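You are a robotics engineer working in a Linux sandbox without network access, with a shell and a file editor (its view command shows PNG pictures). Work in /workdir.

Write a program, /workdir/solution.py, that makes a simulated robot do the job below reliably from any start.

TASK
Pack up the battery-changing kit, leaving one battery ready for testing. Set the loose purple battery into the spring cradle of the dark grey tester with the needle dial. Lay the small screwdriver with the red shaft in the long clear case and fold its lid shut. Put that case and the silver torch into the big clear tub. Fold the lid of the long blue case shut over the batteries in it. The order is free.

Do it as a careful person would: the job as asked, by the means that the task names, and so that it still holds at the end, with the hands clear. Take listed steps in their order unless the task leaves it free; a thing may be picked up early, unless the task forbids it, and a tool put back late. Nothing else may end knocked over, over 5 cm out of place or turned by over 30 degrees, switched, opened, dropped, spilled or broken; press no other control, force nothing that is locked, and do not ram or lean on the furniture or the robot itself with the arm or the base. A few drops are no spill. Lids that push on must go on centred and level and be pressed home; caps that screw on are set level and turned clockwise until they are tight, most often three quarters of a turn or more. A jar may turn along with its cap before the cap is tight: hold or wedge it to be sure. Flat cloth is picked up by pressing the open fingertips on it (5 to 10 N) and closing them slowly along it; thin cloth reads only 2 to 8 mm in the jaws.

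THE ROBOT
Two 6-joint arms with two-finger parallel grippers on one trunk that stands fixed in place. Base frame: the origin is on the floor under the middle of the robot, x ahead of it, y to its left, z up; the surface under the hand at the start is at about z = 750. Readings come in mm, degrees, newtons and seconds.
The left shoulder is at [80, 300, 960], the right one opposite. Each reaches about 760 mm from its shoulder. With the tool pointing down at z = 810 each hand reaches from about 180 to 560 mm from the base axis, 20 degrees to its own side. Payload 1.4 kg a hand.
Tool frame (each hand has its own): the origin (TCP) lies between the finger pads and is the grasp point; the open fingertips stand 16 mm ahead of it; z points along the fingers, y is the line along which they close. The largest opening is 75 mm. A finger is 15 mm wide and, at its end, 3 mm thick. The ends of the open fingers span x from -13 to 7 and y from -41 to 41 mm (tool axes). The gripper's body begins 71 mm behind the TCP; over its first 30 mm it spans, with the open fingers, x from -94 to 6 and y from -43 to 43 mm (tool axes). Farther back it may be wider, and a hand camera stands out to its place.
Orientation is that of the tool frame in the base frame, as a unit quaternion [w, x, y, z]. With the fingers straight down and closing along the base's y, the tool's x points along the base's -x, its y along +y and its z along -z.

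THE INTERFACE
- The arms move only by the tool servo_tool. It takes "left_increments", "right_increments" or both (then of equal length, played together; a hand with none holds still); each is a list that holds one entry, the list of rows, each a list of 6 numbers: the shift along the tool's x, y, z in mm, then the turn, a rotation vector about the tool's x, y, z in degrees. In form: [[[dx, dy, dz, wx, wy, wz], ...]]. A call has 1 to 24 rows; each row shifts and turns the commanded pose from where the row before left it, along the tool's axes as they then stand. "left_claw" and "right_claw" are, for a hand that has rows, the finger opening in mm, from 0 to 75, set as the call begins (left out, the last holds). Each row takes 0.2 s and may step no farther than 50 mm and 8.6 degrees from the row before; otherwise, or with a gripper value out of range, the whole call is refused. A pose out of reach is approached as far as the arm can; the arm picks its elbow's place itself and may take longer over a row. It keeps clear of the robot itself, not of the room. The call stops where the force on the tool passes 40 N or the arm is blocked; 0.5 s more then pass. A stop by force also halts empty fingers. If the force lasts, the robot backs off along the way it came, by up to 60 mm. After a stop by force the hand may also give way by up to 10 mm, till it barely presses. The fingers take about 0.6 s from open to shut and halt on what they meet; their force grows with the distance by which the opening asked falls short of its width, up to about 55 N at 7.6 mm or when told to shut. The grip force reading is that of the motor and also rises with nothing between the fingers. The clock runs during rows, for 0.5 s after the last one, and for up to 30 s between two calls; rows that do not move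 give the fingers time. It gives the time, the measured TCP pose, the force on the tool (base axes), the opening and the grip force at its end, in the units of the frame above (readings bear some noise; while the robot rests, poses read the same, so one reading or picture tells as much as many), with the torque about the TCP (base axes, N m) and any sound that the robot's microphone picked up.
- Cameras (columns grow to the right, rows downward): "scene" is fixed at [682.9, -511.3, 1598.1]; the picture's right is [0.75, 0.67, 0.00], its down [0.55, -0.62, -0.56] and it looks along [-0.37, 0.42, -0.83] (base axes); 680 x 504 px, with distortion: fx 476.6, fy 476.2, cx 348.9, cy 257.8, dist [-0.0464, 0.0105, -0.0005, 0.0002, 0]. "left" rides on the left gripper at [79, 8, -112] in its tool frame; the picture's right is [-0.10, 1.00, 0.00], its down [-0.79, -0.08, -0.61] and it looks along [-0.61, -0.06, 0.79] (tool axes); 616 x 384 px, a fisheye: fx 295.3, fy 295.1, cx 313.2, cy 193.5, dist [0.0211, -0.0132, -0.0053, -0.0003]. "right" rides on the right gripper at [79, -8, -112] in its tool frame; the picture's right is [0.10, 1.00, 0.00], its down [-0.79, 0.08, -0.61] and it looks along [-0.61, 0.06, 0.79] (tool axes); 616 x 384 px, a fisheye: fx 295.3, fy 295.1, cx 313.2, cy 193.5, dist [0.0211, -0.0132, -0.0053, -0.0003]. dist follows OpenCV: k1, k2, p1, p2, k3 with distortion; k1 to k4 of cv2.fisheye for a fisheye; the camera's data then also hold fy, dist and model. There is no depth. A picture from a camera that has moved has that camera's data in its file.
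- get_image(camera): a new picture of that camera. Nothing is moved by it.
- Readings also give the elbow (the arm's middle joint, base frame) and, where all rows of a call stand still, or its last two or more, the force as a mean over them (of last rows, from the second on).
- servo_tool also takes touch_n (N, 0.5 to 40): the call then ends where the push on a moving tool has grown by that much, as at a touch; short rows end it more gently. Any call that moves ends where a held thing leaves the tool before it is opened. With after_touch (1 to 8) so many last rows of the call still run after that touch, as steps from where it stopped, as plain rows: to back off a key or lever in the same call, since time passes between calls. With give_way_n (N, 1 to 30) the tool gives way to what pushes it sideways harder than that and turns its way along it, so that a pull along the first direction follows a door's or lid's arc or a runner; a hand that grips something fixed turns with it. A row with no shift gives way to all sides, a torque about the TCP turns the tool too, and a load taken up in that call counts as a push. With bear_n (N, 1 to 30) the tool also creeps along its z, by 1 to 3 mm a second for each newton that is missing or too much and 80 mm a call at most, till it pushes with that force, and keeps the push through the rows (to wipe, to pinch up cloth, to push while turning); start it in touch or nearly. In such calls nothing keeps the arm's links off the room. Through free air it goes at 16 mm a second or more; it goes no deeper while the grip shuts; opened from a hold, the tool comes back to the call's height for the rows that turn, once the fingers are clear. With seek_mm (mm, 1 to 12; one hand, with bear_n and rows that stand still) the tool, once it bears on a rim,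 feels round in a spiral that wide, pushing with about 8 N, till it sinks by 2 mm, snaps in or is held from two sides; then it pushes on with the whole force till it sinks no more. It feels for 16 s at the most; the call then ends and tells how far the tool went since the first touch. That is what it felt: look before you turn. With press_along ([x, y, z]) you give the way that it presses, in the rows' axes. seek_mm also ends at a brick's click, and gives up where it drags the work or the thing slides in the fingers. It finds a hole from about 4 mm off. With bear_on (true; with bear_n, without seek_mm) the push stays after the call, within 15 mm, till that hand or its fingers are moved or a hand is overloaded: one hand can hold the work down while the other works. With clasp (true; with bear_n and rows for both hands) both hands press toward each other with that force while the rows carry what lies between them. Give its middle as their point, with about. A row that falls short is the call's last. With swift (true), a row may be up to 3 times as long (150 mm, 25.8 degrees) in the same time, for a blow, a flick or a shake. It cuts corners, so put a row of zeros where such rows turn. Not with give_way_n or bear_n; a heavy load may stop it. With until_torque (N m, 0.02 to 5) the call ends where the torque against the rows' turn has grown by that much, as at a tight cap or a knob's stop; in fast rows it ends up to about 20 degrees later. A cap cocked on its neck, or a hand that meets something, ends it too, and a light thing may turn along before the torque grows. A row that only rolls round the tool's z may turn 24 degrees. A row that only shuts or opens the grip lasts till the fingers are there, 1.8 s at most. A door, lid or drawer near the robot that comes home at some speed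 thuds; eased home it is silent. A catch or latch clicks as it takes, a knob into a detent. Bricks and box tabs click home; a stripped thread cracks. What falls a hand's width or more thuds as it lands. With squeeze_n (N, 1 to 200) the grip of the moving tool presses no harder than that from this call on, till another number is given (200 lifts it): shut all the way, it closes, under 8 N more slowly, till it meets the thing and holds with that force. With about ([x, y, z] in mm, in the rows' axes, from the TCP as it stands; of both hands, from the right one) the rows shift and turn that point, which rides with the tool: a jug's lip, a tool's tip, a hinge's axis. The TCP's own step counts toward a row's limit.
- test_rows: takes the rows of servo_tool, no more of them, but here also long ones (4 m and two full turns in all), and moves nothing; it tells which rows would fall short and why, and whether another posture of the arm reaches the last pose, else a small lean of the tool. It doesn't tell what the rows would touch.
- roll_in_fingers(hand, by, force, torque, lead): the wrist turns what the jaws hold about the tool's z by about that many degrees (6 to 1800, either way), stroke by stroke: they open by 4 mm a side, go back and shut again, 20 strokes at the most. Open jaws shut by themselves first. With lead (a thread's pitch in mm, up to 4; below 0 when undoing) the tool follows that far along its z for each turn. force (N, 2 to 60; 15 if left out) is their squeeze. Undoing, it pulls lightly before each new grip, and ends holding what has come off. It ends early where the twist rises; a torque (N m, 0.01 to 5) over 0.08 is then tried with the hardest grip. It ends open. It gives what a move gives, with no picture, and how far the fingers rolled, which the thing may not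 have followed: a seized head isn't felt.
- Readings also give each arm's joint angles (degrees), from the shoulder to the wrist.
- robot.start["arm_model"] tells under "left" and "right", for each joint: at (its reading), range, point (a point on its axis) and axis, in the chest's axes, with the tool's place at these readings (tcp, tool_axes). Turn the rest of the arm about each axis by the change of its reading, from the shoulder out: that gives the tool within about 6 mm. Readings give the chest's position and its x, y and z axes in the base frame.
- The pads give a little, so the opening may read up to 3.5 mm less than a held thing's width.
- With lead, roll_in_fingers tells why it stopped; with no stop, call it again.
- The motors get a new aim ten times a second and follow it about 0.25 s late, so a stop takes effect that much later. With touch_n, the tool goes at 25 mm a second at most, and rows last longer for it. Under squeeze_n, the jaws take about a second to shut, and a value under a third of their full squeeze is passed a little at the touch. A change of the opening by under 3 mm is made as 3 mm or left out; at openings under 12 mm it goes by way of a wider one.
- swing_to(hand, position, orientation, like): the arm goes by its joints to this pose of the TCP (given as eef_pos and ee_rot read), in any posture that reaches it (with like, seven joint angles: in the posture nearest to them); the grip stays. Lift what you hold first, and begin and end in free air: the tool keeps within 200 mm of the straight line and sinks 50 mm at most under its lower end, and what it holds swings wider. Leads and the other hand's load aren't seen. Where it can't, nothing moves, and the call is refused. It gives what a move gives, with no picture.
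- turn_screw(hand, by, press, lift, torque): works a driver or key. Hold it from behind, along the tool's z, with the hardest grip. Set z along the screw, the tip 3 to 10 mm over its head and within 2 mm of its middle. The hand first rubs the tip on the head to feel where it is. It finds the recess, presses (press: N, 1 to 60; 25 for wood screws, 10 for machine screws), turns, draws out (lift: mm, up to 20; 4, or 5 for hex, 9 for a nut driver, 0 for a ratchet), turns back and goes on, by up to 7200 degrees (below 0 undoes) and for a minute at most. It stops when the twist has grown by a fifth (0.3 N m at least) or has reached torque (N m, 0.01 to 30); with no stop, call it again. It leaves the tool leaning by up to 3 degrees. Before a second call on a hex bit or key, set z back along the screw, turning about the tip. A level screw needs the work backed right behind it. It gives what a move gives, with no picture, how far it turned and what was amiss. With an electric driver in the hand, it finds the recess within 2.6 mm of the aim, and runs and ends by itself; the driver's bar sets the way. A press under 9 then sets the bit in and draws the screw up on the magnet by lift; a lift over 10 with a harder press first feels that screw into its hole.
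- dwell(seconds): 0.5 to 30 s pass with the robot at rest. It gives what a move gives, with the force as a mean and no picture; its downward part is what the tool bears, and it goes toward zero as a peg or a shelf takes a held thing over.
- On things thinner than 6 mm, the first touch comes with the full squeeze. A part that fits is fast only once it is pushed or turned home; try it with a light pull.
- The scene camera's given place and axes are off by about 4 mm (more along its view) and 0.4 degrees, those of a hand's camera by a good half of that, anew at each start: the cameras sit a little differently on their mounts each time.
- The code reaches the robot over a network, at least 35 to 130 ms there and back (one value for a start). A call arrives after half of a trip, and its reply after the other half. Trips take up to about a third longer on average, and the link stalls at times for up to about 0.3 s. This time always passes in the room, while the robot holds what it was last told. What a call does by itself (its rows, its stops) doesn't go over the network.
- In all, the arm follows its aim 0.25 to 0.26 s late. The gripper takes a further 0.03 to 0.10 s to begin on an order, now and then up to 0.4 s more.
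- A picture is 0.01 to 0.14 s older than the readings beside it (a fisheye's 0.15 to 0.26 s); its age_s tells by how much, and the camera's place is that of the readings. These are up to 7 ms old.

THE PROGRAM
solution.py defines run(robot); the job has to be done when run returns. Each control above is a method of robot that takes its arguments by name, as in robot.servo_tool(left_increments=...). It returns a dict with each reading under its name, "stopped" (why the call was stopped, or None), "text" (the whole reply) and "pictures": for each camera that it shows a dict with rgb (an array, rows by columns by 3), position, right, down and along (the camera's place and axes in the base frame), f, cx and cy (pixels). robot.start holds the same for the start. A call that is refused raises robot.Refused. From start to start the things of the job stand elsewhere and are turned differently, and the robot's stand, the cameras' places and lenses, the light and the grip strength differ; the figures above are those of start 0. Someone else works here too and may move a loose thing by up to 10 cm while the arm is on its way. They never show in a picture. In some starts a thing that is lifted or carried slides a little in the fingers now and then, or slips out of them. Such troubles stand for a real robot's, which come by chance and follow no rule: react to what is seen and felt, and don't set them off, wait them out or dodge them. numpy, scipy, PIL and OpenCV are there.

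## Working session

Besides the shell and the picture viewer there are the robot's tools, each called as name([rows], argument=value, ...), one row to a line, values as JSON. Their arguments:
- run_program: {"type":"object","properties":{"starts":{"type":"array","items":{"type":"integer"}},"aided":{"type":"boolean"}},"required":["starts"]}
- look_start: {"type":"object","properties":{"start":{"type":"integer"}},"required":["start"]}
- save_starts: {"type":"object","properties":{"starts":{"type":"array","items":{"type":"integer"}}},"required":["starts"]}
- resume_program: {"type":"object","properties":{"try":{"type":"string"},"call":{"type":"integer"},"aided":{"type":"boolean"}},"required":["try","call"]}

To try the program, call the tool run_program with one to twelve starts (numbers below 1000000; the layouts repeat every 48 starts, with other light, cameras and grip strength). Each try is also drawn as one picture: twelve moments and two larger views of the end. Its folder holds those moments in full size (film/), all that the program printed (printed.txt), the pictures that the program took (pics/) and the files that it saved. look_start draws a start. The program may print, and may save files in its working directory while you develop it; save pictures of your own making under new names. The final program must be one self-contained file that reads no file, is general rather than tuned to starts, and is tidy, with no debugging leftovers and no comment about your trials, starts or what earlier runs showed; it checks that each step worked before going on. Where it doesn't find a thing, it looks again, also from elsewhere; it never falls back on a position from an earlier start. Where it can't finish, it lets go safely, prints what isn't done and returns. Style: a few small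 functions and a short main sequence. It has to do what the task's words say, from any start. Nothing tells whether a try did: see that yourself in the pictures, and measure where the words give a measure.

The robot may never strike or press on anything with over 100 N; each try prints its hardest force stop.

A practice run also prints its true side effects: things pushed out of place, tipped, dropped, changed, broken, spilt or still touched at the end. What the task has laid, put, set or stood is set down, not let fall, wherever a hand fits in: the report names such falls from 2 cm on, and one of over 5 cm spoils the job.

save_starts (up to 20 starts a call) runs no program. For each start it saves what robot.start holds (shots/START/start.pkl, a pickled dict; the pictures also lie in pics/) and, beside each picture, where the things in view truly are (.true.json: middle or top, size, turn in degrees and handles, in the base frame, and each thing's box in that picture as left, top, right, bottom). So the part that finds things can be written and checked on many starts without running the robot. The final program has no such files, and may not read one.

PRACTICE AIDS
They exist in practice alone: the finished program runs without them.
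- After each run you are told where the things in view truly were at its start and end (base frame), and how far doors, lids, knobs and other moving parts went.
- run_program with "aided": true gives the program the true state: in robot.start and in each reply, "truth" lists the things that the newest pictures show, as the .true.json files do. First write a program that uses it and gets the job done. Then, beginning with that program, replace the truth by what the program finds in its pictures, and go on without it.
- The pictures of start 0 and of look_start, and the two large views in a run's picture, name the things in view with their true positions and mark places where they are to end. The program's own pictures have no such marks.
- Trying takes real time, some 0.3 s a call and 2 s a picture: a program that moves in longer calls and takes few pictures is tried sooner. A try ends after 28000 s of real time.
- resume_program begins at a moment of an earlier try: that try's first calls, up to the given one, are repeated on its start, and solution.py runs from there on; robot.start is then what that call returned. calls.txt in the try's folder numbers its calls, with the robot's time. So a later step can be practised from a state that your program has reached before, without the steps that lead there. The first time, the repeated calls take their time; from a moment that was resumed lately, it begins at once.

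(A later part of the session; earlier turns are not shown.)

run_program(starts=[203,204,205,206,207,208,209,210,211,212,213,214])

```text
start 203: the program ran to its end; ended at 438 s after 292 calls; force stops 0; side effects: none; picture: runs/068_start203/film.png
truly, at the start (base frame, mm): doubtful battery middle [652.0, 185.0, 757.0], turned 5.0 degrees; tester cradle top [604.0, 13.0, 760.0], turned -90.0 degrees; small screwdriver middle [305.0, -6.0, 757.0], turned 89.0 degrees; clear case top [479.0, 126.0, 754.0], turned -103.0 degrees; clear case lid middle [521.0, 116.0, 804.0], turned to 95.0 degrees (shut 0.0, open 95.0); clear case middle [479.0, 126.0, 759.0], turned -103.0 degrees; clear plastic tub middle [562.0, -192.0, 808.0], turned 173.0 degrees; torch middle [284.0, -299.0, 772.0], turned 103.0 degrees; blue case lid middle [483.0, -474.0, 808.0], turned to 90.0 degrees (shut 0.0, open 95.0); new battery middle [420.0, -408.0, 761.0], turned -88.0 degrees; new battery middle [436.0, -410.0, 761.0], turned -91.0 degrees; new battery middle [453.0, -416.0, 761.0], turned 94.0 degrees; blue case middle [440.0, -474.0, 760.0], turned -90.0 degrees; remote control middle [612.0, 540.0, 763.0], turned -86.0 degrees; notebook middle [630.0, -530.0, 756.0], turned -6.0 degrees; reverse button middle [646.0, 534.0, 777.0], slid to -0.0 (shut 0.0, open 2.0)
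truly, at the end (base frame, mm): doubtful battery middle [610.0, 8.0, 767.0], turned -89.0 degrees; tester cradle top [609.0, 8.0, 760.0], turned -88.0 degrees; small screwdriver middle [556.0, -194.0, 766.0], turned -98.0 degrees; clear case top [548.0, -190.0, 759.0], turned 83.0 degrees; clear case lid middle [549.0, -190.0, 780.0], turned to -0.0 degrees (shut 0.0, open 95.0); clear case middle [548.0, -190.0, 765.0], turned 83.0 degrees; clear plastic tub middle [562.0, -192.0, 808.0], turned 173.0 degrees; torch middle [605.0, -193.0, 776.0], turned -97.0 degrees; blue case lid middle [439.0, -474.0, 775.0], turned to -0.0 degrees (shut 0.0, open 95.0); blue case middle [440.0, -474.0, 760.0], turned -90.0 degrees; new battery middle [420.0, -408.0, 761.0], turned -88.0 degrees; new battery middle [436.0, -410.0, 761.0], turned -91.0 degrees; new battery middle [453.0, -416.0, 761.0], turned 94.0 degrees; yellow duster middle [523.0, -792.0, 751.0], its own corners [[413.0, -699.0, 751.0], [428.0, -896.0, 752.0], [626.0, -881.0, 752.0], [611.0, -685.0, 752.0]], 100% lying open
truly, parts that move: clear case lid turns from 0 (shut) to 95 (open) degrees: 95 at the start, -0 to 95.2 on the way, -0 at the end; blue case lid turns from 0 (shut) to 95 (open) degrees: 90 at the start, -0 to 90 on the way, -0 at the end; reverse button slides from 0 (shut) to 2 (open) mm: -0 at the start, -0 to -0 on the way, -0 at the end; test button slides from 0 (shut) to 3 (open) mm: -0 at the start, -0 to -0 on the way, -0 at the end; forward button slides from 0 (shut) to 2 (open) mm: -0 at the start, -0 to -0 on the way, -0 at the end; tester cradle spring slides from 0 (shut) to 6 (open) mm: -0 at the start, -0 to 3.6 on the way, 3.5 at the end; tester needle turns from -50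 (shut) to 50 (open) degrees: -50 at the start, -50 to -50 on the way, -50 at the end; pink case lid turns from 0 (shut) to 95 (open) degrees: -0 at the start, -0 to -0 on the way, -0 at the end
stow_case: the clear case is not where it was
stow_case: the clear case is not where it was
stow_case: the clear case is not where it was
stow_case: the clear case is not where it was

start 204: the program ran to its end; ended at 490 s after 340 calls; force stops 0; side effects: none; picture: runs/068_start204/film.png
truly, at the start (base frame, mm): doubtful battery middle [454.0, 373.0, 757.0], turned -30.0 degrees; tester cradle top [604.0, 191.0, 760.0], turned -90.0 degrees; small screwdriver middle [284.0, 277.0, 757.0], turned -66.0 degrees; clear case top [466.0, 207.0, 754.0], turned 30.0 degrees; clear case lid middle [445.0, 244.0, 804.0], turned to 95.0 degrees (shut 0.0, open 95.0); clear case middle [466.0, 207.0, 759.0], turned 30.0 degrees; clear plastic tub middle [480.0, -26.0, 808.0], turned -90.0 degrees; torch middle [290.0, -100.0, 772.0], turned 92.0 degrees; blue case lid middle [483.0, -296.0, 808.0], turned to 90.0 degrees (shut 0.0, open 95.0); blue case middle [440.0, -296.0, 760.0], turned -90.0 degrees; new battery middle [420.0, -230.0, 761.0], turned -88.0 degrees; new battery middle [436.0, -232.0, 761.0], turned -91.0 degrees; new battery middle [453.0, -238.0, 761.0], turned 94.0 degrees; tester cradle spring middle [604.0, 216.0, 767.0], slid to -0.0 (shut 0.0, open 6.0); test button middle [628.0, 194.0, 773.0], slid to -0.0 (shut 0.0, open 3.0); notebook middle [630.0, -430.0, 756.0], turned -6.0 degrees
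truly, at the end (base frame, mm): doubtful battery middle [605.0, 182.0, 767.0], turned -88.0 degrees; tester cradle top [604.0, 182.0, 760.0], turned -88.0 degrees; small screwdriver middle [475.0, 7.0, 768.0], turned -91.0 degrees; clear case top [499.0, -27.0, 766.0], turned -91.0 degrees; clear case lid middle [495.0, -26.0, 786.0], turned to -0.0 degrees (shut 0.0, open 95.0); clear case middle [498.0, -27.0, 771.0], turned -91.0 degrees; clear plastic tub middle [480.0, -26.0, 808.0], turned -90.0 degrees; torch middle [420.0, -28.0, 776.0], turned 91.0 degrees; blue case lid middle [439.0, -296.0, 775.0], turned to -0.0 degrees (shut 0.0, open 95.0); yellow duster middle [523.0, -692.0, 751.0], its own corners [[413.0, -599.0, 751.0], [428.0, -796.0, 752.0], [626.0, -781.0, 752.0], [611.0, -585.0, 752.0]], 100% lying open; blue case middle [439.0, -296.0, 760.0], turned -90.0 degrees
truly, parts that move: clear case lid turns from 0 (shut) to 95 (open) degrees: 95 at the start, -0 to 95 on the way, -0 at the end; blue case lid turns from 0 (shut) to 95 (open) degrees: 90 at the start, -0 to 90 on the way, -0 at the end; tester cradle spring slides from 0 (shut) to 6 (open) mm: -0 at the start, -0 to 3.5 on the way, 2.8 at the end; test button slides from 0 (shut) to 3 (open) mm: -0 at the start, -0 to -0 on the way, -0 at the end; reverse button slides from 0 (shut) to 2 (open) mm: -0 at the start, -0 to -0 on the way, -0 at the end; forward button slides from 0 (shut) to 2 (open) mm: -0 at the start, -0 to -0 on the way, -0 at the end; pink case lid turns from 0 (shut) to 95 (open) degrees: -0 at the start, -0 to -0 on the way, -0 at the end; tester needle turns from -50 (shut) to 50 (open) degrees: -50 at the start, -50 to -50 on the way, -50 at the end
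stow_case: the clear case slipped out of the fingers
stow_torch: the torch is not where it was
stow_torch: the torch is not where it was

start 205: the program ran to its end; ended at 313 s after 224 calls; force stops 0; side effects: none; picture: runs/068_start205/film.png
truly, at the start (base frame, mm): doubtful battery middle [600.0, 284.0, 757.0], turned 47.0 degrees; tester cradle top [604.0, 44.0, 760.0], turned -90.0 degrees; small screwdriver middle [365.0, -58.0, 757.0], turned -112.0 degrees; clear case top [425.0, 129.0, 754.0], turned -47.0 degrees; clear case lid middle [457.0, 158.0, 804.0], turned to 95.0 degrees (shut 0.0, open 95.0); clear case middle [425.0, 129.0, 759.0], turned -47.0 degrees; clear plastic tub middle [558.0, -163.0, 808.0], turned 180.0 degrees; torch middle [354.0, -232.0, 772.0], turned -73.0 degrees; blue case lid middle [483.0, -443.0, 808.0], turned to 90.0 degrees (shut 0.0, open 95.0); new battery middle [420.0, -377.0, 761.0], turned -88.0 degrees; new battery middle [436.0, -379.0, 761.0], turned -91.0 degrees; new battery middle [453.0, -385.0, 761.0], turned 94.0 degrees; blue case middle [440.0, -443.0, 760.0], turned -90.0 degrees; notebook middle [630.0, -480.0, 756.0], turned -6.0 degrees; test button middle [628.0, 47.0, 773.0], slid to -0.0 (shut 0.0, open 3.0); battery tester middle [640.0, 47.0, 764.0], turned -90.0 degrees
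truly, at the end (base frame, mm): doubtful battery middle [611.0, 36.0, 767.0], turned -90.0 degrees; tester cradle top [610.0, 36.0, 760.0], turned -88.0 degrees; small screwdriver middle [563.0, -161.0, 765.0], turned -91.0 degrees; clear case top [568.0, -164.0, 758.0], turned -90.0 degrees; clear case lid middle [568.0, -164.0, 778.0], turned to -0.0 degrees (shut 0.0, open 95.0); clear case middle [568.0, -164.0, 763.0], turned -90.0 degrees; clear plastic tub middle [558.0, -163.0, 808.0], turned 180.0 degrees; torch middle [494.0, -158.0, 776.0], turned -92.0 degrees; blue case lid middle [439.0, -443.0, 775.0], turned to -0.0 degrees (shut 0.0, open 95.0); blue case middle [440.0, -443.0, 760.0], turned -90.0 degrees; new battery middle [420.0, -377.0, 761.0], turned -88.0 degrees; new battery middle [436.0, -379.0, 761.0], turned -91.0 degrees; new battery middle [453.0, -385.0, 761.0], turned 94.0 degrees; yellow duster middle [523.0, -742.0, 751.0], its own corners [[413.0, -649.0, 751.0], [428.0, -846.0, 752.0], [626.0, -831.0, 752.0], [611.0, -635.0, 752.0]], 100% lying open
truly, parts that move: clear case lid turns from 0 (shut) to 95 (open) degrees: 95 at the start, -0 to 95 on the way, -0 at the end; blue case lid turns from 0 (shut) to 95 (open) degrees: 90 at the start, -0 to 90 on the way, -0 at the end; test button slides from 0 (shut) to 3 (open) mm: -0 at the start, -0 to -0 on the way, -0 at the end; reverse button slides from 0 (shut) to 2 (open) mm: -0 at the start, -0 to -0 on the way, -0 at the end; forward button slides from 0 (shut) to 2 (open) mm: -0 at the start, -0 to -0 on the way, -0 at the end; tester cradle spring slides from 0 (shut) to 6 (open) mm: -0 at the start, -0 to 3.6 on the way, 2.9 at the end; tester needle turns from -50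 (shut) to 50 (open) degrees: -50 at the start, -50 to -50 on the way, -50 at the end; pink case lid turns from 0 (shut) to 95 (open) degrees: -0 at the start, -0 to -0 on the way, -0 at the end

start 206: the program ran to its end; ended at 400 s after 307 calls; force stops 0; side effects: none; picture: runs/068_start206/film.png
truly, at the start (base frame, mm): doubtful battery middle [577.0, 233.0, 757.0], turned -52.0 degrees; tester cradle top [604.0, 62.0, 760.0], turned -90.0 degrees; small screwdriver middle [302.0, 11.0, 757.0], turned -124.0 degrees; clear case top [446.0, 125.0, 754.0], turned -116.0 degrees; clear case lid middle [485.0, 106.0, 804.0], turned to 95.0 degrees (shut 0.0, open 95.0); clear case middle [446.0, 125.0, 759.0], turned -116.0 degrees; clear plastic tub middle [549.0, -145.0, 808.0], turned -179.0 degrees; torch middle [304.0, -280.0, 772.0], turned 73.0 degrees; blue case lid middle [483.0, -425.0, 808.0], turned to 90.0 degrees (shut 0.0, open 95.0); new battery middle [420.0, -359.0, 761.0], turned -88.0 degrees; new battery middle [436.0, -361.0, 761.0], turned -91.0 degrees; new battery middle [453.0, -367.0, 761.0], turned 94.0 degrees; blue case middle [440.0, -425.0, 760.0], turned -90.0 degrees; tester cradle spring middle [604.0, 87.0, 767.0], slid to -0.0 (shut 0.0, open 6.0); notebook middle [630.0, -480.0, 756.0], turned -6.0 degrees; test button middle [628.0, 65.0, 773.0], slid to -0.0 (shut 0.0, open 3.0)
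truly, at the end (base frame, mm): doubtful battery middle [595.0, 59.0, 767.0], turned -91.0 degrees; tester cradle top [597.0, 59.0, 760.0], turned -91.0 degrees; small screwdriver middle [567.0, -148.0, 765.0], turned 91.0 degrees; clear case top [560.0, -145.0, 758.0], turned 91.0 degrees; clear case lid middle [561.0, -145.0, 778.0], turned to -0.0 degrees (shut 0.0, open 95.0); clear case middle [560.0, -145.0, 763.0], turned 91.0 degrees; clear plastic tub middle [549.0, -145.0, 808.0], turned -179.0 degrees; torch middle [483.0, -147.0, 776.0], turned 90.0 degrees; blue case lid middle [439.0, -425.0, 775.0], turned to -0.0 degrees (shut 0.0, open 95.0); blue case middle [440.0, -425.0, 760.0], turned -90.0 degrees; new battery middle [420.0, -359.0, 761.0], turned -88.0 degrees; new battery middle [436.0, -361.0, 761.0], turned -91.0 degrees; new battery middle [453.0, -367.0, 761.0], turned 94.0 degrees; yellow duster middle [523.0, -742.0, 751.0], its own corners [[413.0, -649.0, 751.0], [428.0, -846.0, 752.0], [626.0, -831.0, 752.0], [611.0, -635.0, 752.0]], 100% lying open
truly, parts that move: clear case lid turns from 0 (shut) to 95 (open) degrees: 95 at the start, -0 to 95 on the way, -0 at the end; blue case lid turns from 0 (shut) to 95 (open) degrees: 90 at the start, -0 to 90 on the way, -0 at the end; tester cradle spring slides from 0 (shut) to 6 (open) mm: -0 at the start, -0 to 3.6 on the way, 2.8 at the end; test button slides from 0 (shut) to 3 (open) mm: -0 at the start, -0 to -0 on the way, -0 at the end; reverse button slides from 0 (shut) to 2 (open) mm: -0 at the start, -0 to -0 on the way, -0 at the end; forward button slides from 0 (shut) to 2 (open) mm: -0 at the start, -0 to -0 on the way, -0 at the end; tester needle turns from -50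 (shut) to 50 (open) degrees: -50 at the start, -50 to -50 on the way, -50 at the end; pink case lid turns from 0 (shut) to 95 (open) degrees: -0 at the start, -0 to -0 on the way, -0 at the end
load_battery: the battery does not sit in the cradle
load_battery: neither hand reaches the battery
load_battery: neither hand reaches the battery
load_battery: neither hand reaches the battery
load_battery: neither hand reaches the battery
load_battery: neither hand reaches the battery
load_battery: neither hand reaches the battery
load_battery: neither hand reaches the battery
Not done: set the battery into the tester

start 207: the program ran to its end; ended at 325 s after 235 calls; force stops 0; side effects: none; picture: runs/068_start207/film.png
truly, at the start (base frame, mm): doubtful battery middle [583.0, 297.0, 757.0], turned 1.0 degrees; tester cradle top [554.0, 71.0, 760.0], turned -90.0 degrees; small screwdriver middle [301.0, 105.0, 757.0], turned -69.0 degrees; clear case top [420.0, 164.0, 754.0], turned -90.0 degrees; clear case lid middle [463.0, 164.0, 804.0], turned to 95.0 degrees (shut 0.0, open 95.0); clear case middle [420.0, 164.0, 759.0], turned -90.0 degrees; clear plastic tub middle [498.0, -145.0, 808.0], turned -177.0 degrees; torch middle [240.0, -206.0, 772.0], turned -90.0 degrees; blue case lid middle [433.0, -416.0, 808.0], turned to 90.0 degrees (shut 0.0, open 95.0); new battery middle [386.0, -352.0, 761.0], turned -91.0 degrees; new battery middle [370.0, -350.0, 761.0], turned -88.0 degrees; new battery middle [403.0, -358.0, 761.0], turned 94.0 degrees; blue case middle [390.0, -416.0, 760.0], turned -90.0 degrees; notebook middle [580.0, -430.0, 756.0], turned -6.0 degrees; tester cradle spring middle [554.0, 96.0, 767.0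], slid to -0.0 (shut 0.0, open 6.0); test button middle [578.0, 74.0, 773.0], slid to -0.0 (shut 0.0, open 3.0)
truly, at the end (base frame, mm): doubtful battery middle [553.0, 62.0, 767.0], turned -89.0 degrees; tester cradle top [555.0, 63.0, 760.0], turned -89.0 degrees; small screwdriver middle [504.0, -141.0, 765.0], turned 93.0 degrees; clear case top [509.0, -144.0, 758.0], turned -87.0 degrees; clear case lid middle [508.0, -144.0, 778.0], turned to -0.0 degrees (shut 0.0, open 95.0); clear case middle [509.0, -144.0, 763.0], turned -87.0 degrees; clear plastic tub middle [498.0, -145.0, 808.0], turned -177.0 degrees; torch middle [431.0, -149.0, 776.0], turned 92.0 degrees; blue case lid middle [389.0, -416.0, 775.0], turned to -0.0 degrees (shut 0.0, open 95.0); blue case middle [390.0, -416.0, 760.0], turned -90.0 degrees; new battery middle [370.0, -350.0, 761.0], turned -88.0 degrees; yellow duster middle [473.0, -692.0, 751.0], its own corners [[363.0, -599.0, 751.0], [378.0, -796.0, 752.0], [576.0, -781.0, 752.0], [561.0, -585.0, 752.0]], 100% lying open; new battery middle [386.0, -352.0, 761.0], turned -91.0 degrees; new battery middle [403.0, -358.0, 761.0], turned 94.0 degrees; remote control middle [562.0, 640.0, 763.0], turned -86.0 degrees; plastic pot plant middle [564.0, 734.0, 823.0], turned -90.0 degrees
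truly, parts that move: clear case lid turns from 0 (shut) to 95 (open) degrees: 95 at the start, -0 to 95 on the way, -0 at the end; blue case lid turns from 0 (shut) to 95 (open) degrees: 90 at the start, -0 to 90 on the way, -0 at the end; tester cradle spring slides from 0 (shut) to 6 (open) mm: -0 at the start, -0 to 3.5 on the way, 2.8 at the end; test button slides from 0 (shut) to 3 (open) mm: -0 at the start, -0 to -0 on the way, -0 at the end; reverse button slides from 0 (shut) to 2 (open) mm: -0 at the start, -0 to -0 on the way, -0 at the end; tester needle turns from -50 (shut) to 50 (open) degrees: -50 at the start, -50 to -50 on the way, -50 at the end

start 208: the program ran to its end; ended at 364 s after 268 calls; force stops 0; side effects: none; picture: runs/068_start208/film.png
truly, at the start (base frame, mm): doubtful battery middle [513.0, 342.0, 757.0], turned 157.0 degrees; tester cradle top [604.0, 121.0, 760.0], turned -90.0 degrees; small screwdriver middle [301.0, 151.0, 757.0], turned 9.0 degrees; clear case top [472.0, 188.0, 754.0], turned 63.0 degrees; clear case lid middle [434.0, 207.0, 804.0], turned to 95.0 degrees (shut 0.0, open 95.0); clear case middle [472.0, 188.0, 759.0], turned 63.0 degrees; clear plastic tub middle [475.0, -99.0, 808.0], turned 175.0 degrees; torch middle [290.0, -156.0, 772.0], turned -90.0 degrees; blue case lid middle [483.0, -366.0, 808.0], turned to 90.0 degrees (shut 0.0, open 95.0); new battery middle [420.0, -300.0, 761.0], turned -88.0 degrees; new battery middle [436.0, -302.0, 761.0], turned -91.0 degrees; new battery middle [453.0, -308.0, 761.0], turned 94.0 degrees; blue case middle [440.0, -366.0, 760.0], turned -90.0 degrees; notebook middle [630.0, -430.0, 756.0], turned -6.0 degrees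; remote control middle [612.0, 640.0, 763.0], turned -86.0 degrees; plastic pot plant middle [614.0, 734.0, 823.0], turned -90.0 degrees
truly, at the end (base frame, mm): doubtful battery middle [607.0, 108.0, 767.0], turned -85.0 degrees; tester cradle top [606.0, 108.0, 760.0], turned -84.0 degrees; small screwdriver middle [498.0, -98.0, 765.0], turned 86.0 degrees; clear case top [489.0, -102.0, 758.0], turned 86.0 degrees; clear case lid middle [490.0, -102.0, 778.0], turned to -0.0 degrees (shut 0.0, open 95.0); clear case middle [489.0, -102.0, 763.0], turned 86.0 degrees; clear plastic tub middle [477.0, -102.0, 808.0], turned 176.0 degrees; torch middle [424.0, -95.0, 775.0], turned -95.0 degrees; blue case lid middle [438.0, -366.0, 775.0], turned to -0.0 degrees (shut 0.0, open 95.0); blue case middle [439.0, -366.0, 760.0], turned -91.0 degrees; yellow duster middle [523.0, -692.0, 751.0], its own corners [[413.0, -599.0, 751.0], [428.0, -796.0, 752.0], [626.0, -781.0, 752.0], [611.0, -585.0, 752.0]], 100% lying open; new battery middle [420.0, -300.0, 761.0], turned -89.0 degrees; new battery middle [436.0, -302.0, 761.0], turned -92.0 degrees; new battery middle [452.0, -308.0, 761.0], turned 93.0 degrees
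truly, parts that move: clear case lid turns from 0 (shut) to 95 (open) degrees: 95 at the start, -0 to 95 on the way, -0 at the end; blue case lid turns from 0 (shut) to 95 (open) degrees: 90 at the start, -0 to 90 on the way, -0 at the end; test button slides from 0 (shut) to 3 (open) mm: -0 at the start, -0 to -0 on the way, -0 at the end; reverse button slides from 0 (shut) to 2 (open) mm: -0 at the start, -0 to -0 on the way, -0 at the end; tester cradle spring slides from 0 (shut) to 6 (open) mm: -0 at the start, -0 to 3.6 on the way, 2.8 at the end; tester needle turns from -50 (shut) to 50 (open) degrees: -50 at the start, -50 to -50 on the way, -50 at the end; forward button slides from 0 (shut) to 2 (open) mm: -0 at the start, -0 to -0 on the way, -0 at the end; pink case lid turns from 0 (shut) to 95 (open) degrees: -0 at the start, -0 to -0 on the way, -0 at the end

start 209: the program ran to its end; ended at 328 s after 235 calls; force stops 0; side effects: none; picture: runs/068_start209/film.png
truly, at the start (base frame, mm): doubtful battery middle [554.0, 182.0, 757.0], turned 18.0 degrees; tester cradle top [604.0, 68.0, 760.0], turned -90.0 degrees; small screwdriver middle [297.0, 208.0, 757.0], turned 97.0 degrees; clear case top [457.0, 89.0, 754.0], turned -170.0 degrees; clear case lid middle [465.0, 47.0, 804.0], turned to 95.0 degrees (shut 0.0, open 95.0); clear case middle [457.0, 89.0, 759.0], turned -170.0 degrees; clear plastic tub middle [480.0, -149.0, 808.0], turned -90.0 degrees; torch middle [275.0, -297.0, 772.0], turned 78.0 degrees; blue case lid middle [483.0, -419.0, 808.0], turned to 90.0 degrees (shut 0.0, open 95.0); new battery middle [420.0, -353.0, 761.0], turned -88.0 degrees; new battery middle [436.0, -355.0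, 761.0], turned -91.0 degrees; new battery middle [453.0, -361.0, 761.0], turned 94.0 degrees; blue case middle [440.0, -419.0, 760.0], turned -90.0 degrees; tester cradle spring middle [604.0, 93.0, 767.0], slid to -0.0 (shut 0.0, open 6.0); notebook middle [630.0, -480.0, 756.0], turned -6.0 degrees; test button middle [628.0, 71.0, 773.0], slid to -0.0 (shut 0.0, open 3.0)
truly, at the end (base frame, mm): doubtful battery middle [604.0, 56.0, 767.0], turned -89.0 degrees; tester cradle top [604.0, 56.0, 760.0], turned -88.0 degrees; small screwdriver middle [482.0, -136.0, 765.0], turned -180.0 degrees; clear case top [480.0, -137.0, 758.0], turned 0.0 degrees; clear case lid middle [480.0, -138.0, 778.0], turned to -0.0 degrees (shut 0.0, open 95.0); clear case middle [480.0, -137.0, 763.0], turned 0.0 degrees; clear plastic tub middle [480.0, -149.0, 808.0], turned -90.0 degrees; torch middle [477.0, -215.0, 776.0], turned -1.0 degrees; blue case lid middle [439.0, -419.0, 775.0], turned to -0.0 degrees (shut 0.0, open 95.0); blue case middle [440.0, -419.0, 760.0], turned -90.0 degrees; new battery middle [420.0, -353.0, 761.0], turned -88.0 degrees; new battery middle [436.0, -355.0, 761.0], turned -91.0 degrees; new battery middle [453.0, -361.0, 761.0], turned 94.0 degrees; yellow duster middle [523.0, -742.0, 751.0], its own corners [[413.0, -649.0, 751.0], [428.0, -846.0, 752.0], [626.0, -831.0, 752.0], [611.0, -635.0, 752.0]], 100% lying open
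truly, parts that move: clear case lid turns from 0 (shut) to 95 (open) degrees: 95 at the start, -0 to 95 on the way, -0 at the end; blue case lid turns from 0 (shut) to 95 (open) degrees: 90 at the start, -0 to 90 on the way, -0 at the end; tester cradle spring slides from 0 (shut) to 6 (open) mm: -0 at the start, -0 to 3.5 on the way, 2.8 at the end; test button slides from 0 (shut) to 3 (open) mm: -0 at the start, -0 to -0 on the way, -0 at the end; reverse button slides from 0 (shut) to 2 (open) mm: -0 at the start, -0 to -0 on the way, -0 at the end; forward button slides from 0 (shut) to 2 (open) mm: -0 at the start, -0 to -0 on the way, -0 at the end; tester needle turns from -50 (shut) to 50 (open) degrees: -50 at the start, -50 to -50 on the way, -50 at the end; pink case lid turns from 0 (shut) to 95 (open) degrees: -0 at the start, -0 to -0 on the way, -0 at the end

start 210: the program ran to its end; ended at 294 s after 207 calls; force stops 0; side effects: none; picture: runs/068_start210/film.png
truly, at the start (base frame, mm): doubtful battery middle [506.0, 205.0, 757.0], turned -71.0 degrees; tester cradle top [604.0, 39.0, 760.0], turned -90.0 degrees; small screwdriver middle [310.0, 131.0, 757.0], turned 88.0 degrees; clear case top [408.0, 115.0, 754.0], turned 105.0 degrees; clear case lid middle [366.0, 104.0, 804.0], turned to 95.0 degrees (shut 0.0, open 95.0); clear case middle [408.0, 115.0, 759.0], turned 105.0 degrees; clear plastic tub middle [529.0, -180.0, 808.0], turned 96.0 degrees; torch middle [275.0, -161.0, 772.0], turned -93.0 degrees; blue case lid middle [483.0, -448.0, 808.0], turned to 90.0 degrees (shut 0.0, open 95.0); new battery middle [420.0, -382.0, 761.0], turned -88.0 degrees; new battery middle [436.0, -384.0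, 761.0], turned -91.0 degrees; new battery middle [453.0, -390.0, 761.0], turned 94.0 degrees; blue case middle [440.0, -448.0, 760.0], turned -90.0 degrees; notebook middle [630.0, -530.0, 756.0], turned -6.0 degrees; remote control middle [612.0, 540.0, 763.0], turned -86.0 degrees; plush bee middle [717.0, 417.0, 778.0]
truly, at the end (base frame, mm): doubtful battery middle [605.0, 30.0, 767.0], turned -90.0 degrees; tester cradle top [605.0, 30.0, 760.0], turned -89.0 degrees; small screwdriver middle [545.0, -176.0, 770.0], turned 96.0 degrees; clear case top [541.0, -179.0, 763.0], turned 96.0 degrees; clear case lid middle [541.0, -179.0, 784.0], turned to -0.0 degrees (shut 0.0, open 95.0); clear case middle [541.0, -179.0, 769.0], turned 96.0 degrees; clear plastic tub middle [529.0, -180.0, 808.0], turned 96.0 degrees; torch middle [467.0, -185.0, 776.0], turned -84.0 degrees; blue case lid middle [439.0, -448.0, 775.0], turned to -0.0 degrees (shut 0.0, open 95.0); blue case middle [440.0, -448.0, 760.0], turned -90.0 degrees; new battery middle [420.0, -382.0, 761.0], turned -88.0 degrees; new battery middle [436.0, -384.0, 761.0], turned -91.0 degrees; new battery middle [453.0, -390.0, 761.0], turned 94.0 degrees; yellow duster middle [523.0, -792.0, 751.0], its own corners [[413.0, -699.0, 751.0], [428.0, -896.0, 752.0], [626.0, -881.0, 752.0], [611.0, -685.0, 752.0]], 100% lying open
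truly, parts that move: clear case lid turns from 0 (shut) to 95 (open) degrees: 95 at the start, -0 to 95 on the way, -0 at the end; blue case lid turns from 0 (shut) to 95 (open) degrees: 90 at the start, -0 to 90 on the way, -0 at the end; tester cradle spring slides from 0 (shut) to 6 (open) mm: -0 at the start, -0 to 3.6 on the way, 2.8 at the end; reverse button slides from 0 (shut) to 2 (open) mm: -0 at the start, -0 to -0 on the way, -0 at the end; test button slides from 0 (shut) to 3 (open) mm: -0 at the start, -0 to -0 on the way, -0 at the end; forward button slides from 0 (shut) to 2 (open) mm: -0 at the start, -0 to -0 on the way, -0 at the end; tester needle turns from -50 (shut) to 50 (open) degrees: -50 at the start, -50 to -50 on the way, -50 at the end

start 211: the program ran to its end; ended at 327 s after 229 calls; force stops 0; side effects: none; picture: runs/068_start211/film.png
truly, at the start (base frame, mm): doubtful battery middle [392.0, 428.0, 757.0], turned -143.0 degrees; tester cradle top [554.0, 316.0, 760.0], turned -90.0 degrees; small screwdriver middle [214.0, 214.0, 757.0], turned 69.0 degrees; clear case top [377.0, 331.0, 754.0], turned -10.0 degrees; clear case lid middle [384.0, 373.0, 804.0], turned to 95.0 degrees (shut 0.0, open 95.0); clear case middle [377.0, 331.0, 759.0], turned -10.0 degrees; clear plastic tub middle [427.0, 119.0, 808.0], turned 88.0 degrees; torch middle [240.0, 39.0, 772.0], turned -90.0 degrees; blue case lid middle [433.0, -171.0, 808.0], turned to 90.0 degrees (shut 0.0, open 95.0); blue case middle [390.0, -171.0, 760.0], turned -90.0 degrees; tester cradle spring middle [554.0, 341.0, 767.0], slid to -0.0 (shut 0.0, open 6.0); test button middle [578.0, 319.0, 773.0], slid to -0.0 (shut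 0.0, open 3.0); new battery middle [403.0, -113.0, 761.0], turned 94.0 degrees; new battery middle [386.0, -107.0, 761.0], turned -91.0 degrees; battery tester middle [590.0, 319.0, 764.0], turned -90.0 degrees; new battery middle [370.0, -105.0, 761.0], turned -88.0 degrees
truly, at the end (base frame, mm): doubtful battery middle [562.0, 314.0, 767.0], turned -89.0 degrees; tester cradle top [562.0, 314.0, 760.0], turned -89.0 degrees; small screwdriver middle [428.0, 123.0, 765.0], turned -2.0 degrees; clear case top [427.0, 130.0, 758.0], turned -2.0 degrees; clear case lid middle [427.0, 129.0, 778.0], turned to -0.0 degrees (shut 0.0, open 95.0); clear case middle [427.0, 130.0, 763.0], turned -2.0 degrees; clear plastic tub middle [427.0, 119.0, 808.0], turned 88.0 degrees; torch middle [419.0, 56.0, 776.0], turned -2.0 degrees; blue case lid middle [389.0, -171.0, 775.0], turned to -0.0 degrees (shut 0.0, open 95.0); yellow duster middle [473.0, -692.0, 751.0], its own corners [[363.0, -599.0, 751.0], [378.0, -796.0, 752.0], [576.0, -781.0, 752.0], [561.0, -585.0, 752.0]], 100% lying open
truly, parts that move: clear case lid turns from 0 (shut) to 95 (open) degrees: 95 at the start, -0 to 95 on the way, -0 at the end; blue case lid turns from 0 (shut) to 95 (open) degrees: 90 at the start, -0 to 90 on the way, -0 at the end; tester cradle spring slides from 0 (shut) to 6 (open) mm: -0 at the start, -0 to 3.6 on the way, 2.8 at the end; test button slides from 0 (shut) to 3 (open) mm: -0 at the start, -0 to -0 on the way, -0 at the end; reverse button slides from 0 (shut) to 2 (open) mm: -0 at the start, -0 to -0 on the way, -0 at the end; forward button slides from 0 (shut) to 2 (open) mm: -0 at the start, -0 to -0 on the way, -0 at the end; tester needle turns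 from -50 (shut) to 50 (open) degrees: -50 at the start, -50 to -50 on the way, -50 at the end; pink case lid turns from 0 (shut) to 95 (open) degrees: -0 at the start, -0 to -0 on the way, -0 at the end

start 212: the program ran to its end; ended at 463 s after 339 calls; force stops 0; side effects: none; picture: runs/068_start212/film.png
truly, at the start (base frame, mm): doubtful battery middle [698.0, 322.0, 757.0], turned 108.0 degrees; tester cradle top [654.0, 181.0, 760.0], turned -90.0 degrees; small screwdriver middle [323.0, 254.0, 757.0], turned -86.0 degrees; clear case top [496.0, 245.0, 754.0], turned 32.0 degrees; clear case lid middle [473.0, 281.0, 804.0], turned to 95.0 degrees (shut 0.0, open 95.0); clear case middle [496.0, 245.0, 759.0], turned 32.0 degrees; clear plastic tub middle [622.0, -41.0, 808.0], turned -176.0 degrees; torch middle [331.0, -112.0, 772.0], turned 93.0 degrees; blue case lid middle [533.0, -306.0, 808.0], turned to 90.0 degrees (shut 0.0, open 95.0); new battery middle [470.0, -240.0, 761.0], turned -88.0 degrees; blue case middle [490.0, -306.0, 760.0], turned -90.0 degrees; new battery middle [486.0, -242.0, 761.0], turned -91.0 degrees; new battery middle [503.0, -248.0, 761.0], turned 94.0 degrees; test button middle [678.0, 184.0, 773.0], slid to -0.0 (shut 0.0, open 3.0); battery tester middle [690.0, 184.0, 764.0], turned -90.0 degrees; notebook middle [680.0, -530.0, 756.0], turned -6.0 degrees
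truly, at the end (base frame, mm): doubtful battery middle [660.0, 174.0, 767.0], turned -89.0 degrees; tester cradle top [658.0, 174.0, 760.0], turned -88.0 degrees; small screwdriver middle [602.0, -15.0, 765.0], turned 94.0 degrees; clear case top [627.0, -47.0, 758.0], turned 94.0 degrees; clear case lid middle [628.0, -47.0, 778.0], turned to -0.0 degrees (shut 0.0, open 95.0); clear case middle [627.0, -47.0, 763.0], turned 94.0 degrees; clear plastic tub middle [615.0, -47.0, 808.0], turned -178.0 degrees; torch middle [566.0, -46.0, 776.0], turned 93.0 degrees; blue case lid middle [489.0, -306.0, 775.0], turned to -0.0 degrees (shut 0.0, open 95.0)
truly, parts that move: clear case lid turns from 0 (shut) to 95 (open) degrees: 95 at the start, -0 to 95 on the way, -0 at the end; blue case lid turns from 0 (shut) to 95 (open) degrees: 90 at the start, -0 to 90 on the way, -0 at the end; test button slides from 0 (shut) to 3 (open) mm: -0 at the start, -0 to -0 on the way, -0 at the end; reverse button slides from 0 (shut) to 2 (open) mm: -0 at the start, -0 to -0 on the way, -0 at the end; forward button slides from 0 (shut) to 2 (open) mm: -0 at the start, -0 to -0 on the way, -0 at the end; tester cradle spring slides from 0 (shut) to 6 (open) mm: -0 at the start, -0 to 3.5 on the way, 2.8 at the end; tester needle turns from -50 (shut) to 50 (open) degrees: -50 at the start, -50 to -50 on the way, -50 at the end; pink case lid turns from 0 (shut) to 95 (open) degrees: -0 at the start, -0 to -0 on the way, -0 at the end
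stow_torch: there is no way to lay the torch down as it is held
stow_torch: there is no way to lay the torch down as it is held

start 213: the program ran to its end; ended at 397 s after 290 calls; force stops 0; side effects: none; picture: runs/068_start213/film.png
truly, at the start (base frame, mm): doubtful battery middle [593.0, 226.0, 757.0], turned 178.0 degrees; tester cradle top [554.0, 86.0, 760.0], turned -90.0 degrees; small screwdriver middle [347.0, 59.0, 757.0], turned -176.0 degrees; clear case top [413.0, 172.0, 754.0], turned 15.0 degrees; clear case lid middle [402.0, 214.0, 804.0], turned to 95.0 degrees (shut 0.0, open 95.0); clear case middle [413.0, 172.0, 759.0], turned 15.0 degrees; clear plastic tub middle [418.0, -151.0, 808.0], turned -90.0 degrees; torch middle [237.0, -153.0, 772.0], turned 94.0 degrees; blue case lid middle [433.0, -401.0, 808.0], turned to 90.0 degrees (shut 0.0, open 95.0); new battery middle [386.0, -337.0, 761.0], turned -91.0 degrees; new battery middle [403.0, -343.0, 761.0], turned 94.0 degrees; new battery middle [370.0, -335.0, 761.0], turned -88.0 degrees; blue case middle [390.0, -401.0, 760.0], turned -90.0 degrees; tester cradle spring middle [554.0, 111.0, 767.0], slid to -0.0 (shut 0.0, open 6.0); notebook middle [580.0, -480.0, 756.0], turned -6.0 degrees; test button middle [578.0, 89.0, 773.0], slid to -0.0 (shut 0.0, open 3.0)
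truly, at the end (base frame, mm): doubtful battery middle [549.0, 70.0, 767.0], turned -87.0 degrees; tester cradle top [548.0, 70.0, 760.0], turned -87.0 degrees; small screwdriver middle [412.0, -147.0, 765.0], turned 179.0 degrees; clear case top [418.0, -140.0, 758.0], turned 0.0 degrees; clear case lid middle [418.0, -141.0, 778.0], turned to -0.0 degrees (shut 0.0, open 95.0); clear case middle [418.0, -140.0, 763.0], turned 0.0 degrees; clear plastic tub middle [418.0, -151.0, 808.0], turned -90.0 degrees; torch middle [418.0, -217.0, 776.0], turned -1.0 degrees; blue case lid middle [389.0, -401.0, 775.0], turned to -0.0 degrees (shut 0.0, open 95.0); blue case middle [390.0, -401.0, 760.0], turned -90.0 degrees; new battery middle [370.0, -335.0, 761.0], turned -88.0 degrees; new battery middle [386.0, -337.0, 761.0], turned -91.0 degrees; yellow duster middle [473.0, -742.0, 751.0], its own corners [[363.0, -649.0, 751.0], [378.0, -846.0, 752.0], [576.0, -831.0, 752.0], [561.0, -635.0, 752.0]], 100% lying open; new battery middle [403.0, -343.0, 761.0], turned 94.0 degrees; plastic pot plant middle [564.0, 684.0, 823.0], turned -90.0 degrees; remote control middle [562.0, 590.0, 763.0], turned -86.0 degrees
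truly, parts that move: clear case lid turns from 0 (shut) to 95 (open) degrees: 95 at the start, -0 to 95 on the way, -0 at the end; blue case lid turns from 0 (shut) to 95 (open) degrees: 90 at the start, -0 to 90 on the way, -0 at the end; tester cradle spring slides from 0 (shut) to 6 (open) mm: -0 at the start, -0 to 3.5 on the way, 2.8 at the end; test button slides from 0 (shut) to 3 (open) mm: -0 at the start, -0 to -0 on the way, -0 at the end; reverse button slides from 0 (shut) to 2 (open) mm: -0 at the start, -0 to -0 on the way, -0 at the end; forward button slides from 0 (shut) to 2 (open) mm: -0 at the start, -0 to -0 on the way, -0 at the end; tester needle turns from -50 (shut) to 50 (open) degrees: -50 at the start, -50 to -50 on the way, -50 at the end

start 214: the program ran to its end; ended at 381 s after 283 calls; force stops 0; side effects: none; picture: runs/068_start214/film.png
truly, at the start (base frame, mm): doubtful battery middle [523.0, 213.0, 757.0], turned 121.0 degrees; tester cradle top [604.0, 17.0, 760.0], turned -90.0 degrees; small screwdriver middle [298.0, 64.0, 757.0], turned -87.0 degrees; clear case top [406.0, 51.0, 754.0], turned 112.0 degrees; clear case lid middle [366.0, 35.0, 804.0], turned to 95.0 degrees (shut 0.0, open 95.0); clear case middle [406.0, 51.0, 759.0], turned 112.0 degrees; clear plastic tub middle [510.0, -213.0, 808.0], turned 90.0 degrees; torch middle [322.0, -212.0, 772.0], turned -96.0 degrees; blue case lid middle [483.0, -470.0, 808.0], turned to 90.0 degrees (shut 0.0, open 95.0); new battery middle [420.0, -404.0, 761.0], turned -88.0 degrees; new battery middle [436.0, -406.0, 761.0], turned -91.0 degrees; new battery middle [453.0, -412.0, 761.0], turned 94.0 degrees; blue case middle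 [440.0, -470.0, 760.0], turned -90.0 degrees; notebook middle [630.0, -480.0, 756.0], turned -6.0 degrees; plush bee middle [717.0, 467.0, 778.0]; test button middle [628.0, 20.0, 773.0], slid to -0.0 (shut 0.0, open 3.0)
truly, at the end (base frame, mm): doubtful battery middle [610.0, 9.0, 767.0], turned -89.0 degrees; tester cradle top [609.0, 9.0, 760.0], turned -89.0 degrees; small screwdriver middle [510.0, -207.0, 765.0], turned -178.0 degrees; clear case top [510.0, -202.0, 758.0], turned 1.0 degrees; clear case lid middle [510.0, -202.0, 778.0], turned to -0.0 degrees (shut 0.0, open 95.0); clear case middle [510.0, -202.0, 763.0], turned 1.0 degrees; clear plastic tub middle [510.0, -213.0, 808.0], turned 90.0 degrees; torch middle [511.0, -279.0, 775.0], turned 177.0 degrees; blue case lid middle [439.0, -470.0, 775.0], turned to -0.0 degrees (shut 0.0, open 95.0); blue case middle [440.0, -470.0, 760.0], turned -90.0 degrees; new battery middle [420.0, -404.0, 761.0], turned -88.0 degrees; new battery middle [436.0, -406.0, 761.0], turned -91.0 degrees; new battery middle [453.0, -412.0, 761.0], turned 94.0 degrees; yellow duster middle [523.0, -742.0, 751.0], its own corners [[413.0, -649.0, 751.0], [428.0, -846.0, 752.0], [626.0, -831.0, 752.0], [611.0, -635.0, 752.0]], 100% lying open
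truly, parts that move: clear case lid turns from 0 (shut) to 95 (open) degrees: 95 at the start, -0 to 95 on the way, -0 at the end; blue case lid turns from 0 (shut) to 95 (open) degrees: 90 at the start, -0 to 90 on the way, -0 at the end; test button slides from 0 (shut) to 3 (open) mm: -0 at the start, -0 to -0 on the way, -0 at the end; reverse button slides from 0 (shut) to 2 (open) mm: -0 at the start, -0 to -0 on the way, -0 at the end; forward button slides from 0 (shut) to 2 (open) mm: -0 at the start, -0 to -0 on the way, -0 at the end; tester cradle spring slides from 0 (shut) to 6 (open) mm: -0 at the start, -0 to 3.5 on the way, 2.8 at the end; tester needle turns from -50 (shut) to 50 (open) degrees: -50 at the start, -50 to -50 on the way, -50 at the end; pink case lid turns from 0 (shut) to 95 (open) degrees: -0 at the start, -0 to -0 on the way, -0 at the end
stow_torch: the torch slipped out of the fingers
```

```bash
cd /workdir
cat replay.py; ls runs/068_start206 runs/068_start206/pics | head -90 | tr '\n' ' '; cat src/f_finding.py
```

```text
# rebuilds calibrated views from the pictures of a final (log-less) run
exec(open('dev.py').read())
import os
def load(run,name):
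    p=json.load(open(f'{run}/pics/{name}.json')); p['rgb']=cv2.imread(f'{run}/pics/{name}.png')[...,::-1].copy(); return p
def replay(run,st):
    names=sorted(f[:-4] for f in os.listdir(run+'/pics') if f.endswith('.png') and not f.startswith('000'))
    ch={h:Chain(st,h) for h in ('left','right')}; last={h:k.home for h,k in ch.items()}
    def view(n,gap=75):
        p=load(run,n); h=n.split('_')[1]
        if h=='scene': return View(p)
        k=ch[h]; pose=camera_pose(p)@inv(k.mount)
        b=heading(apply(pose,WRIST)-k.points[0]); roll=(heading(-pose[:3,0])-b+180)%360-180
        q=k.inverse(pose,[b*k.axes[0,2],40,90,30,90,roll*k.axes[5,2]])[0]
        return View(p,k,q+k.sag(q),gap)
    V=[view(n) for n in names[:13]]
    for k in ch.values(): find_fingertips(k,[v for v in V if v.chain is k])
    C=Calibration([ch['left'],ch['right']],V)
    def get(i,gap=75):
        n=[n for n in names if int(n[:3])==i][0]; v=view(n,gap)
        if v.chain: C.add(v)
        else: v.pose=V[-1].pose
        return v
    return get,V,names
runs/068_start206: calls.txt film film.png pics printed.txt solution.py  runs/068_start206/pics: 000_left.json 000_left.png 000_right.json 000_right.png 000_scene.json 000_scene.png 001_right.json 001_right.png 004_right.json 004_right.png 007_right.json 007_right.png 009_right.json 009_right.png 012_right.json 012_right.png 014_right.json 014_right.png 017_left.json 017_left.png 020_left.json 020_left.png 023_left.json 023_left.png 025_left.json 025_left.png 028_left.json 028_left.png 030_left.json 030_left.png 033_scene.json 033_scene.png 037_right.json 037_right.png 038_scene.json 038_scene.png 051_right.json 051_right.png 052_scene.json 052_scene.png 058_left.json 058_left.png 059_scene.json 059_scene.png 062_left.json 062_left.png 063_scene.json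 063_scene.png 074_left.json 074_left.png 075_scene.json 075_scene.png 077_left.json 077_left.png 078_scene.json 078_scene.png 088_left.json 088_left.png 092_left.json 092_left.png 093_scene.json 093_scene.png 107_left.json 107_left.png 108_scene.json 108_scene.png 111_left.json 111_left.png 112_scene.json 112_scene.png 115_left.json 115_left.png 116_scene.json 116_scene.png 127_left.json 127_left.png 128_scene.json 128_scene.png 130_left.json 130_left.png 131_scene.json # ---------------------------------------------------------------- finding things

FLAT = np.eye(6)[[0, 1, 5]]         # the freedoms of a thing that lies on a known floor
LOOSE = np.eye(6)[[0, 1, 2, 4, 5]]  # those of one that may lie at any height and tilt


class Sighting(NamedTuple):
    """A fitted pose and the share of the visible outline that agrees with it; agreement counts less if little is visible."""
    pose: np.ndarray
    agreement: float
    share: float = 0


def sleeve_rim(eye, corners):
    """Points that go round the side which a round band along x turns to the eye."""
    middle, (length, _, width) = corners.mean(0), np.ptp(corners, axis=0)
    toward = (eye - middle)[1:]
    around = np.radians(heading(toward)) + np.arccos(min(width / 2 / norm(toward), 0.9)) * np.linspace(-1, 1, 13)
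    arc = middle + width / 2 * np.c_[0 * around, np.cos(around), np.sin(around)]
    return np.vstack([arc + length / 2 * X, arc[::-1] - length / 2 * X])


def outline(view, pose, corners, sleeved, count=64):
    """Points, in the thing's frame, that go round a part as the view sees it."""
    eye = apply(inv(pose), view.pose[:3, 3])
    corners = sleeve_rim(eye, corners) if sleeved else corners
    rays = corners - eye
    along = unit(rays.mean(0))
    flat = 1000 * rays @ np.linalg.svd(along[None])[2][1:].T / (rays @ along)[:, None]
    order = np.arange(len(flat)) if sleeved else cv2.convexHull(np.float32(flat), returnPoints=False).ravel()
    order = np.append(order, order[0])
    length = np.r_[0, np.cumsum(norm(np.diff(flat[order], axis=0), axis=1))]
    stations = np.linspace(0, length[-1], count, endpoint=False)
    return np.transpose([np.interp(stations, length, column) for column in corners[order].T])


def edge_offsets(view, pose, points, paint, freedoms, reach):
    """For the visible points of an outline: how far out the picture's edge lies (pixels, nan
    where there is none), and how the point moves outward with each freedom of the pose."""
    pixels, *moved = view.project(np.array([apply(pose @ step_pose(step), points) for step in [np.zeros(6), *freedoms]]))
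    normals = (np.roll(pixels, 1, 0) - np.roll(pixels, -1, 0))[:, ::-1] * [1, -1]
    normals *= np.sign(np.sum(normals * (pixels - pixels.mean(0)))) / (norm(normals, axis=1, keepdims=True) + 1e-9)
    steps = np.arange(-reach - 1.5, reach + 1.6, 0.5)
    lines = pixels[:, None] + steps[:, None] * normals[:, None]
    beside = normals[:, None, ::-1] * [1, -1]
    values = view.channels(np.array([lines - beside, lines, lines + beside])).mean(0) @ paint.contrast
    falls = sum(values[:, i:i - 6] - values[:, 6 - i:len(steps) - i] for i in (0, 1, 2)) / 2.5
    clear = view.shows(lines)
    falls *= clear[:, :-6] & clear[:, 6:]
    best = 1 + np.argmax((np.minimum(falls, 0.3 + falls / 4) * (1 - (steps[3:-3] / reach) ** 2 / 2))[:, 1:-1], 1)
    before, peak, after = (falls[np.arange(len(best)), best + i] for i in (-1, 0, 1))
    offsets = np.where(peak > 0.12, steps[best + 3] + np.clip(peak_offset(before, peak, after), -1, 1) / 2, np.nan)
    seen = clear[:, abs(steps) < 2.6].all(1)
    return offsets[seen], np.sum((np.array(moved) - pixels) * normals, 2).T[seen]


def fit_outline(kind, pose, views, freedoms=FLAT, reaches=(8, 5, 3, 3)):
    """Moves the pose till the parts' outlines lie on the pictures' edges."""
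    for reach in reaches:
        found = [edge_offsets(view, pose, outline(view, pose, corners, kind.sleeved), paint, freedoms, reach)
                 for view in views for corners, paint in kind.parts]
        offsets, slopes = (np.concatenate(column) for column in zip(*found))
        good, change = np.isfinite(offsets), np.zeros(len(freedoms))
        for tolerance in np.geomspace(reach, reach / 4, 5):
            weighted = slopes[good].T / (1 + ((offsets[good] - slopes[good] @ change) / tolerance) ** 2) ** 2
            change = np.linalg.solve(weighted @ slopes[good] + 0.1 * np.eye(len(change)), weighted @ offsets[good])
        pose = pose @ step_pose(change @ freedoms)
    agreeing = np.sum(abs(offsets - slopes @ change) < 1.5)
    return Sighting(pose, agreeing / max(len(offsets), 0.65 * 64 * len(kind.parts)), agreeing / max(len(offsets), 16))


def paint_map(views, paint, cells):
    """For each point, the share of the views in which it shows the paint."""
    hits, looks = 0, 0.3
    for view in views:
        painted = cv2.inRange(view.tints, paint.low, paint.high) / np.float32(255)
        both = sample(np.dstack([painted * view.clear, view.clear]), view.project(cells))
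        hits, looks = hits + both[..., 0], looks + both[..., 1]
    return hits / looks


def stencil(corners, yaw, cell):
    """A filter that answers to the border of a part's footprint with nothing of its paint round it."""
    gap = 1 + int(np.ptp(corners[:, 2]) / 6 / cell)
    half = int(norm(corners[:, :2], axis=1).max() / cell) + 2 * gap + 4
    footprint = apply(turn(yaw * Z), corners)[:, 1::-1] / cell + half
    inside = cv2.fillConvexPoly(np.zeros((2 * half + 1,) * 2, np.float32),
                                cv2.convexHull(np.int32(footprint * 16)), 1, shift=4)
    ring = cv2.dilate(inside, np.ones((4 * gap + 5,) * 2)) - cv2.dilate(inside, np.ones((2 * gap + 1,) * 2))
    border = inside - cv2.erode(inside, np.ones((2 * gap + 7,) * 2))
    return border / border.sum() - ring / ring.sum()


def likely_poses(kind, views, area, base, count=6, cell=3.0):
    """The poses at which the parts' paints stand out best."""
    xs, ys = (np.arange(low, high, cell) for low, high in zip(*area))
    yaws = np.arange(0, kind.symmetry, 6)
    scores = np.zeros((len(yaws), len(xs), len(ys)), np.float32)
    for corners, paint in kind.marks or kind.parts:
        shown = paint_map(views, paint, lattice(xs, ys, [base + corners[:, 2].mean()]).reshape(len(xs), -1, 3))
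        scores += [cv2.filter2D(shown, -1, stencil(corners, yaw, cell), borderType=cv2.BORDER_REPLICATE) for yaw in yaws]
    span = int(np.ptp(kind.bulk[:, 1]) / 4 / cell) + 2
    for _ in range(count):
        k, i, j = np.unravel_index(scores.argmax(), scores.shape)
        if scores[k, i, j] > 0.15 * len(kind.parts):
            yield shift([xs[i], ys[j], base]) @ turn(yaws[k] * Z)
        scores[np.arange(k - 4, k + 5) % len(yaws), max(i - span, 0):i + span + 1, max(j - span, 0):j + span + 1] = 0


def search(kind, views, area, base, hints=(), freedoms=FLAT):
    """The best sighting of a kind of thing that lies at one of the hinted poses or else within the area."""
    def fit(pose):
        place = pose[:3, 3]
        nearest = sorted(views, key=lambda view: (not view.shows(view.project(place)), norm(view.pose[:3, 3] - place)))
        return fit_outline(kind, pose, nearest[:4], freedoms)

    best = Sighting(np.eye(4), 0)
    for sighting in map(fit, itertools.chain(hints, likely_poses(kind, views, area, base))):
        if sighting.agreement > best.agreement + (0.1 if hints and best.agreement else 0):
            best = sighting
        if hints and best.agreement > 0.88:
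            break
    for sighting in map(fit, [best.pose @ shift(x * X) for x in (-12, 12, -24, 24)]):   # long sides fit where the ends do not
        if sighting.agreement > max(best.agreement + 0.05, 0.6):
            best = sighting
    if hints:
        turns = round(heading((inv(best.pose) @ hints[0])[:3, 0]) / kind.symmetry)
        best = best._replace(pose=best.pose @ turn(turns * kind.symmetry * Z))
    return best


def gleams(view, pose):
    """Whether the gleam along the torch's barrel shows, which it does even where its outline is lost against the tub."""
    strips = lattice(np.arange(-70, 80, 4), [-3, 0, 3, -19, 19], [30]).reshape(-1, 5, 3) - np.outer([0, 0, 0, 15, 15], Z)
    for y in range(-16, 17, 2):
        pixels = view.project(apply(pose, strips + y * Y))
        shine = (view.channels(pixels) @ [0, 0, 0, 2, 0, 1])[view.shows(pixels).all(1)]
        if len(shine) > 12 and np.median(shine[:, :3].mean(1) - shine[:, 3:].max(1)) > 0.2:
            return True
    return False


def came_along(points, before, after):
    """Whether what shows at the points has moved with the camera from one view to the next, rather than stayed."""
    carried, stayed = before.project(points), after.project(points)
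    seen = before.shows(carried) & after.shows(carried) & after.shows(stayed)
    misfits = [abs(before.channels(carried) - after.channels(pixels))[seen].sum() for pixels in (carried, stayed)]
    return misfits[0] < misfits[1]


def work_area(views):
    """The part of the table in which things may lie, from its near edge on."""
    xs = np.arange(150, 400, 3.0)
    wood = paint_map(views, WOOD, lattice(xs, np.arange(-500, 500, 10), [TABLE]).reshape(len(xs), -1, 3)).mean(1)
    edge = xs[np.argmax(wood > 0.5 * wood.max())]
    return (edge, -720), (edge + 600, 620)
```

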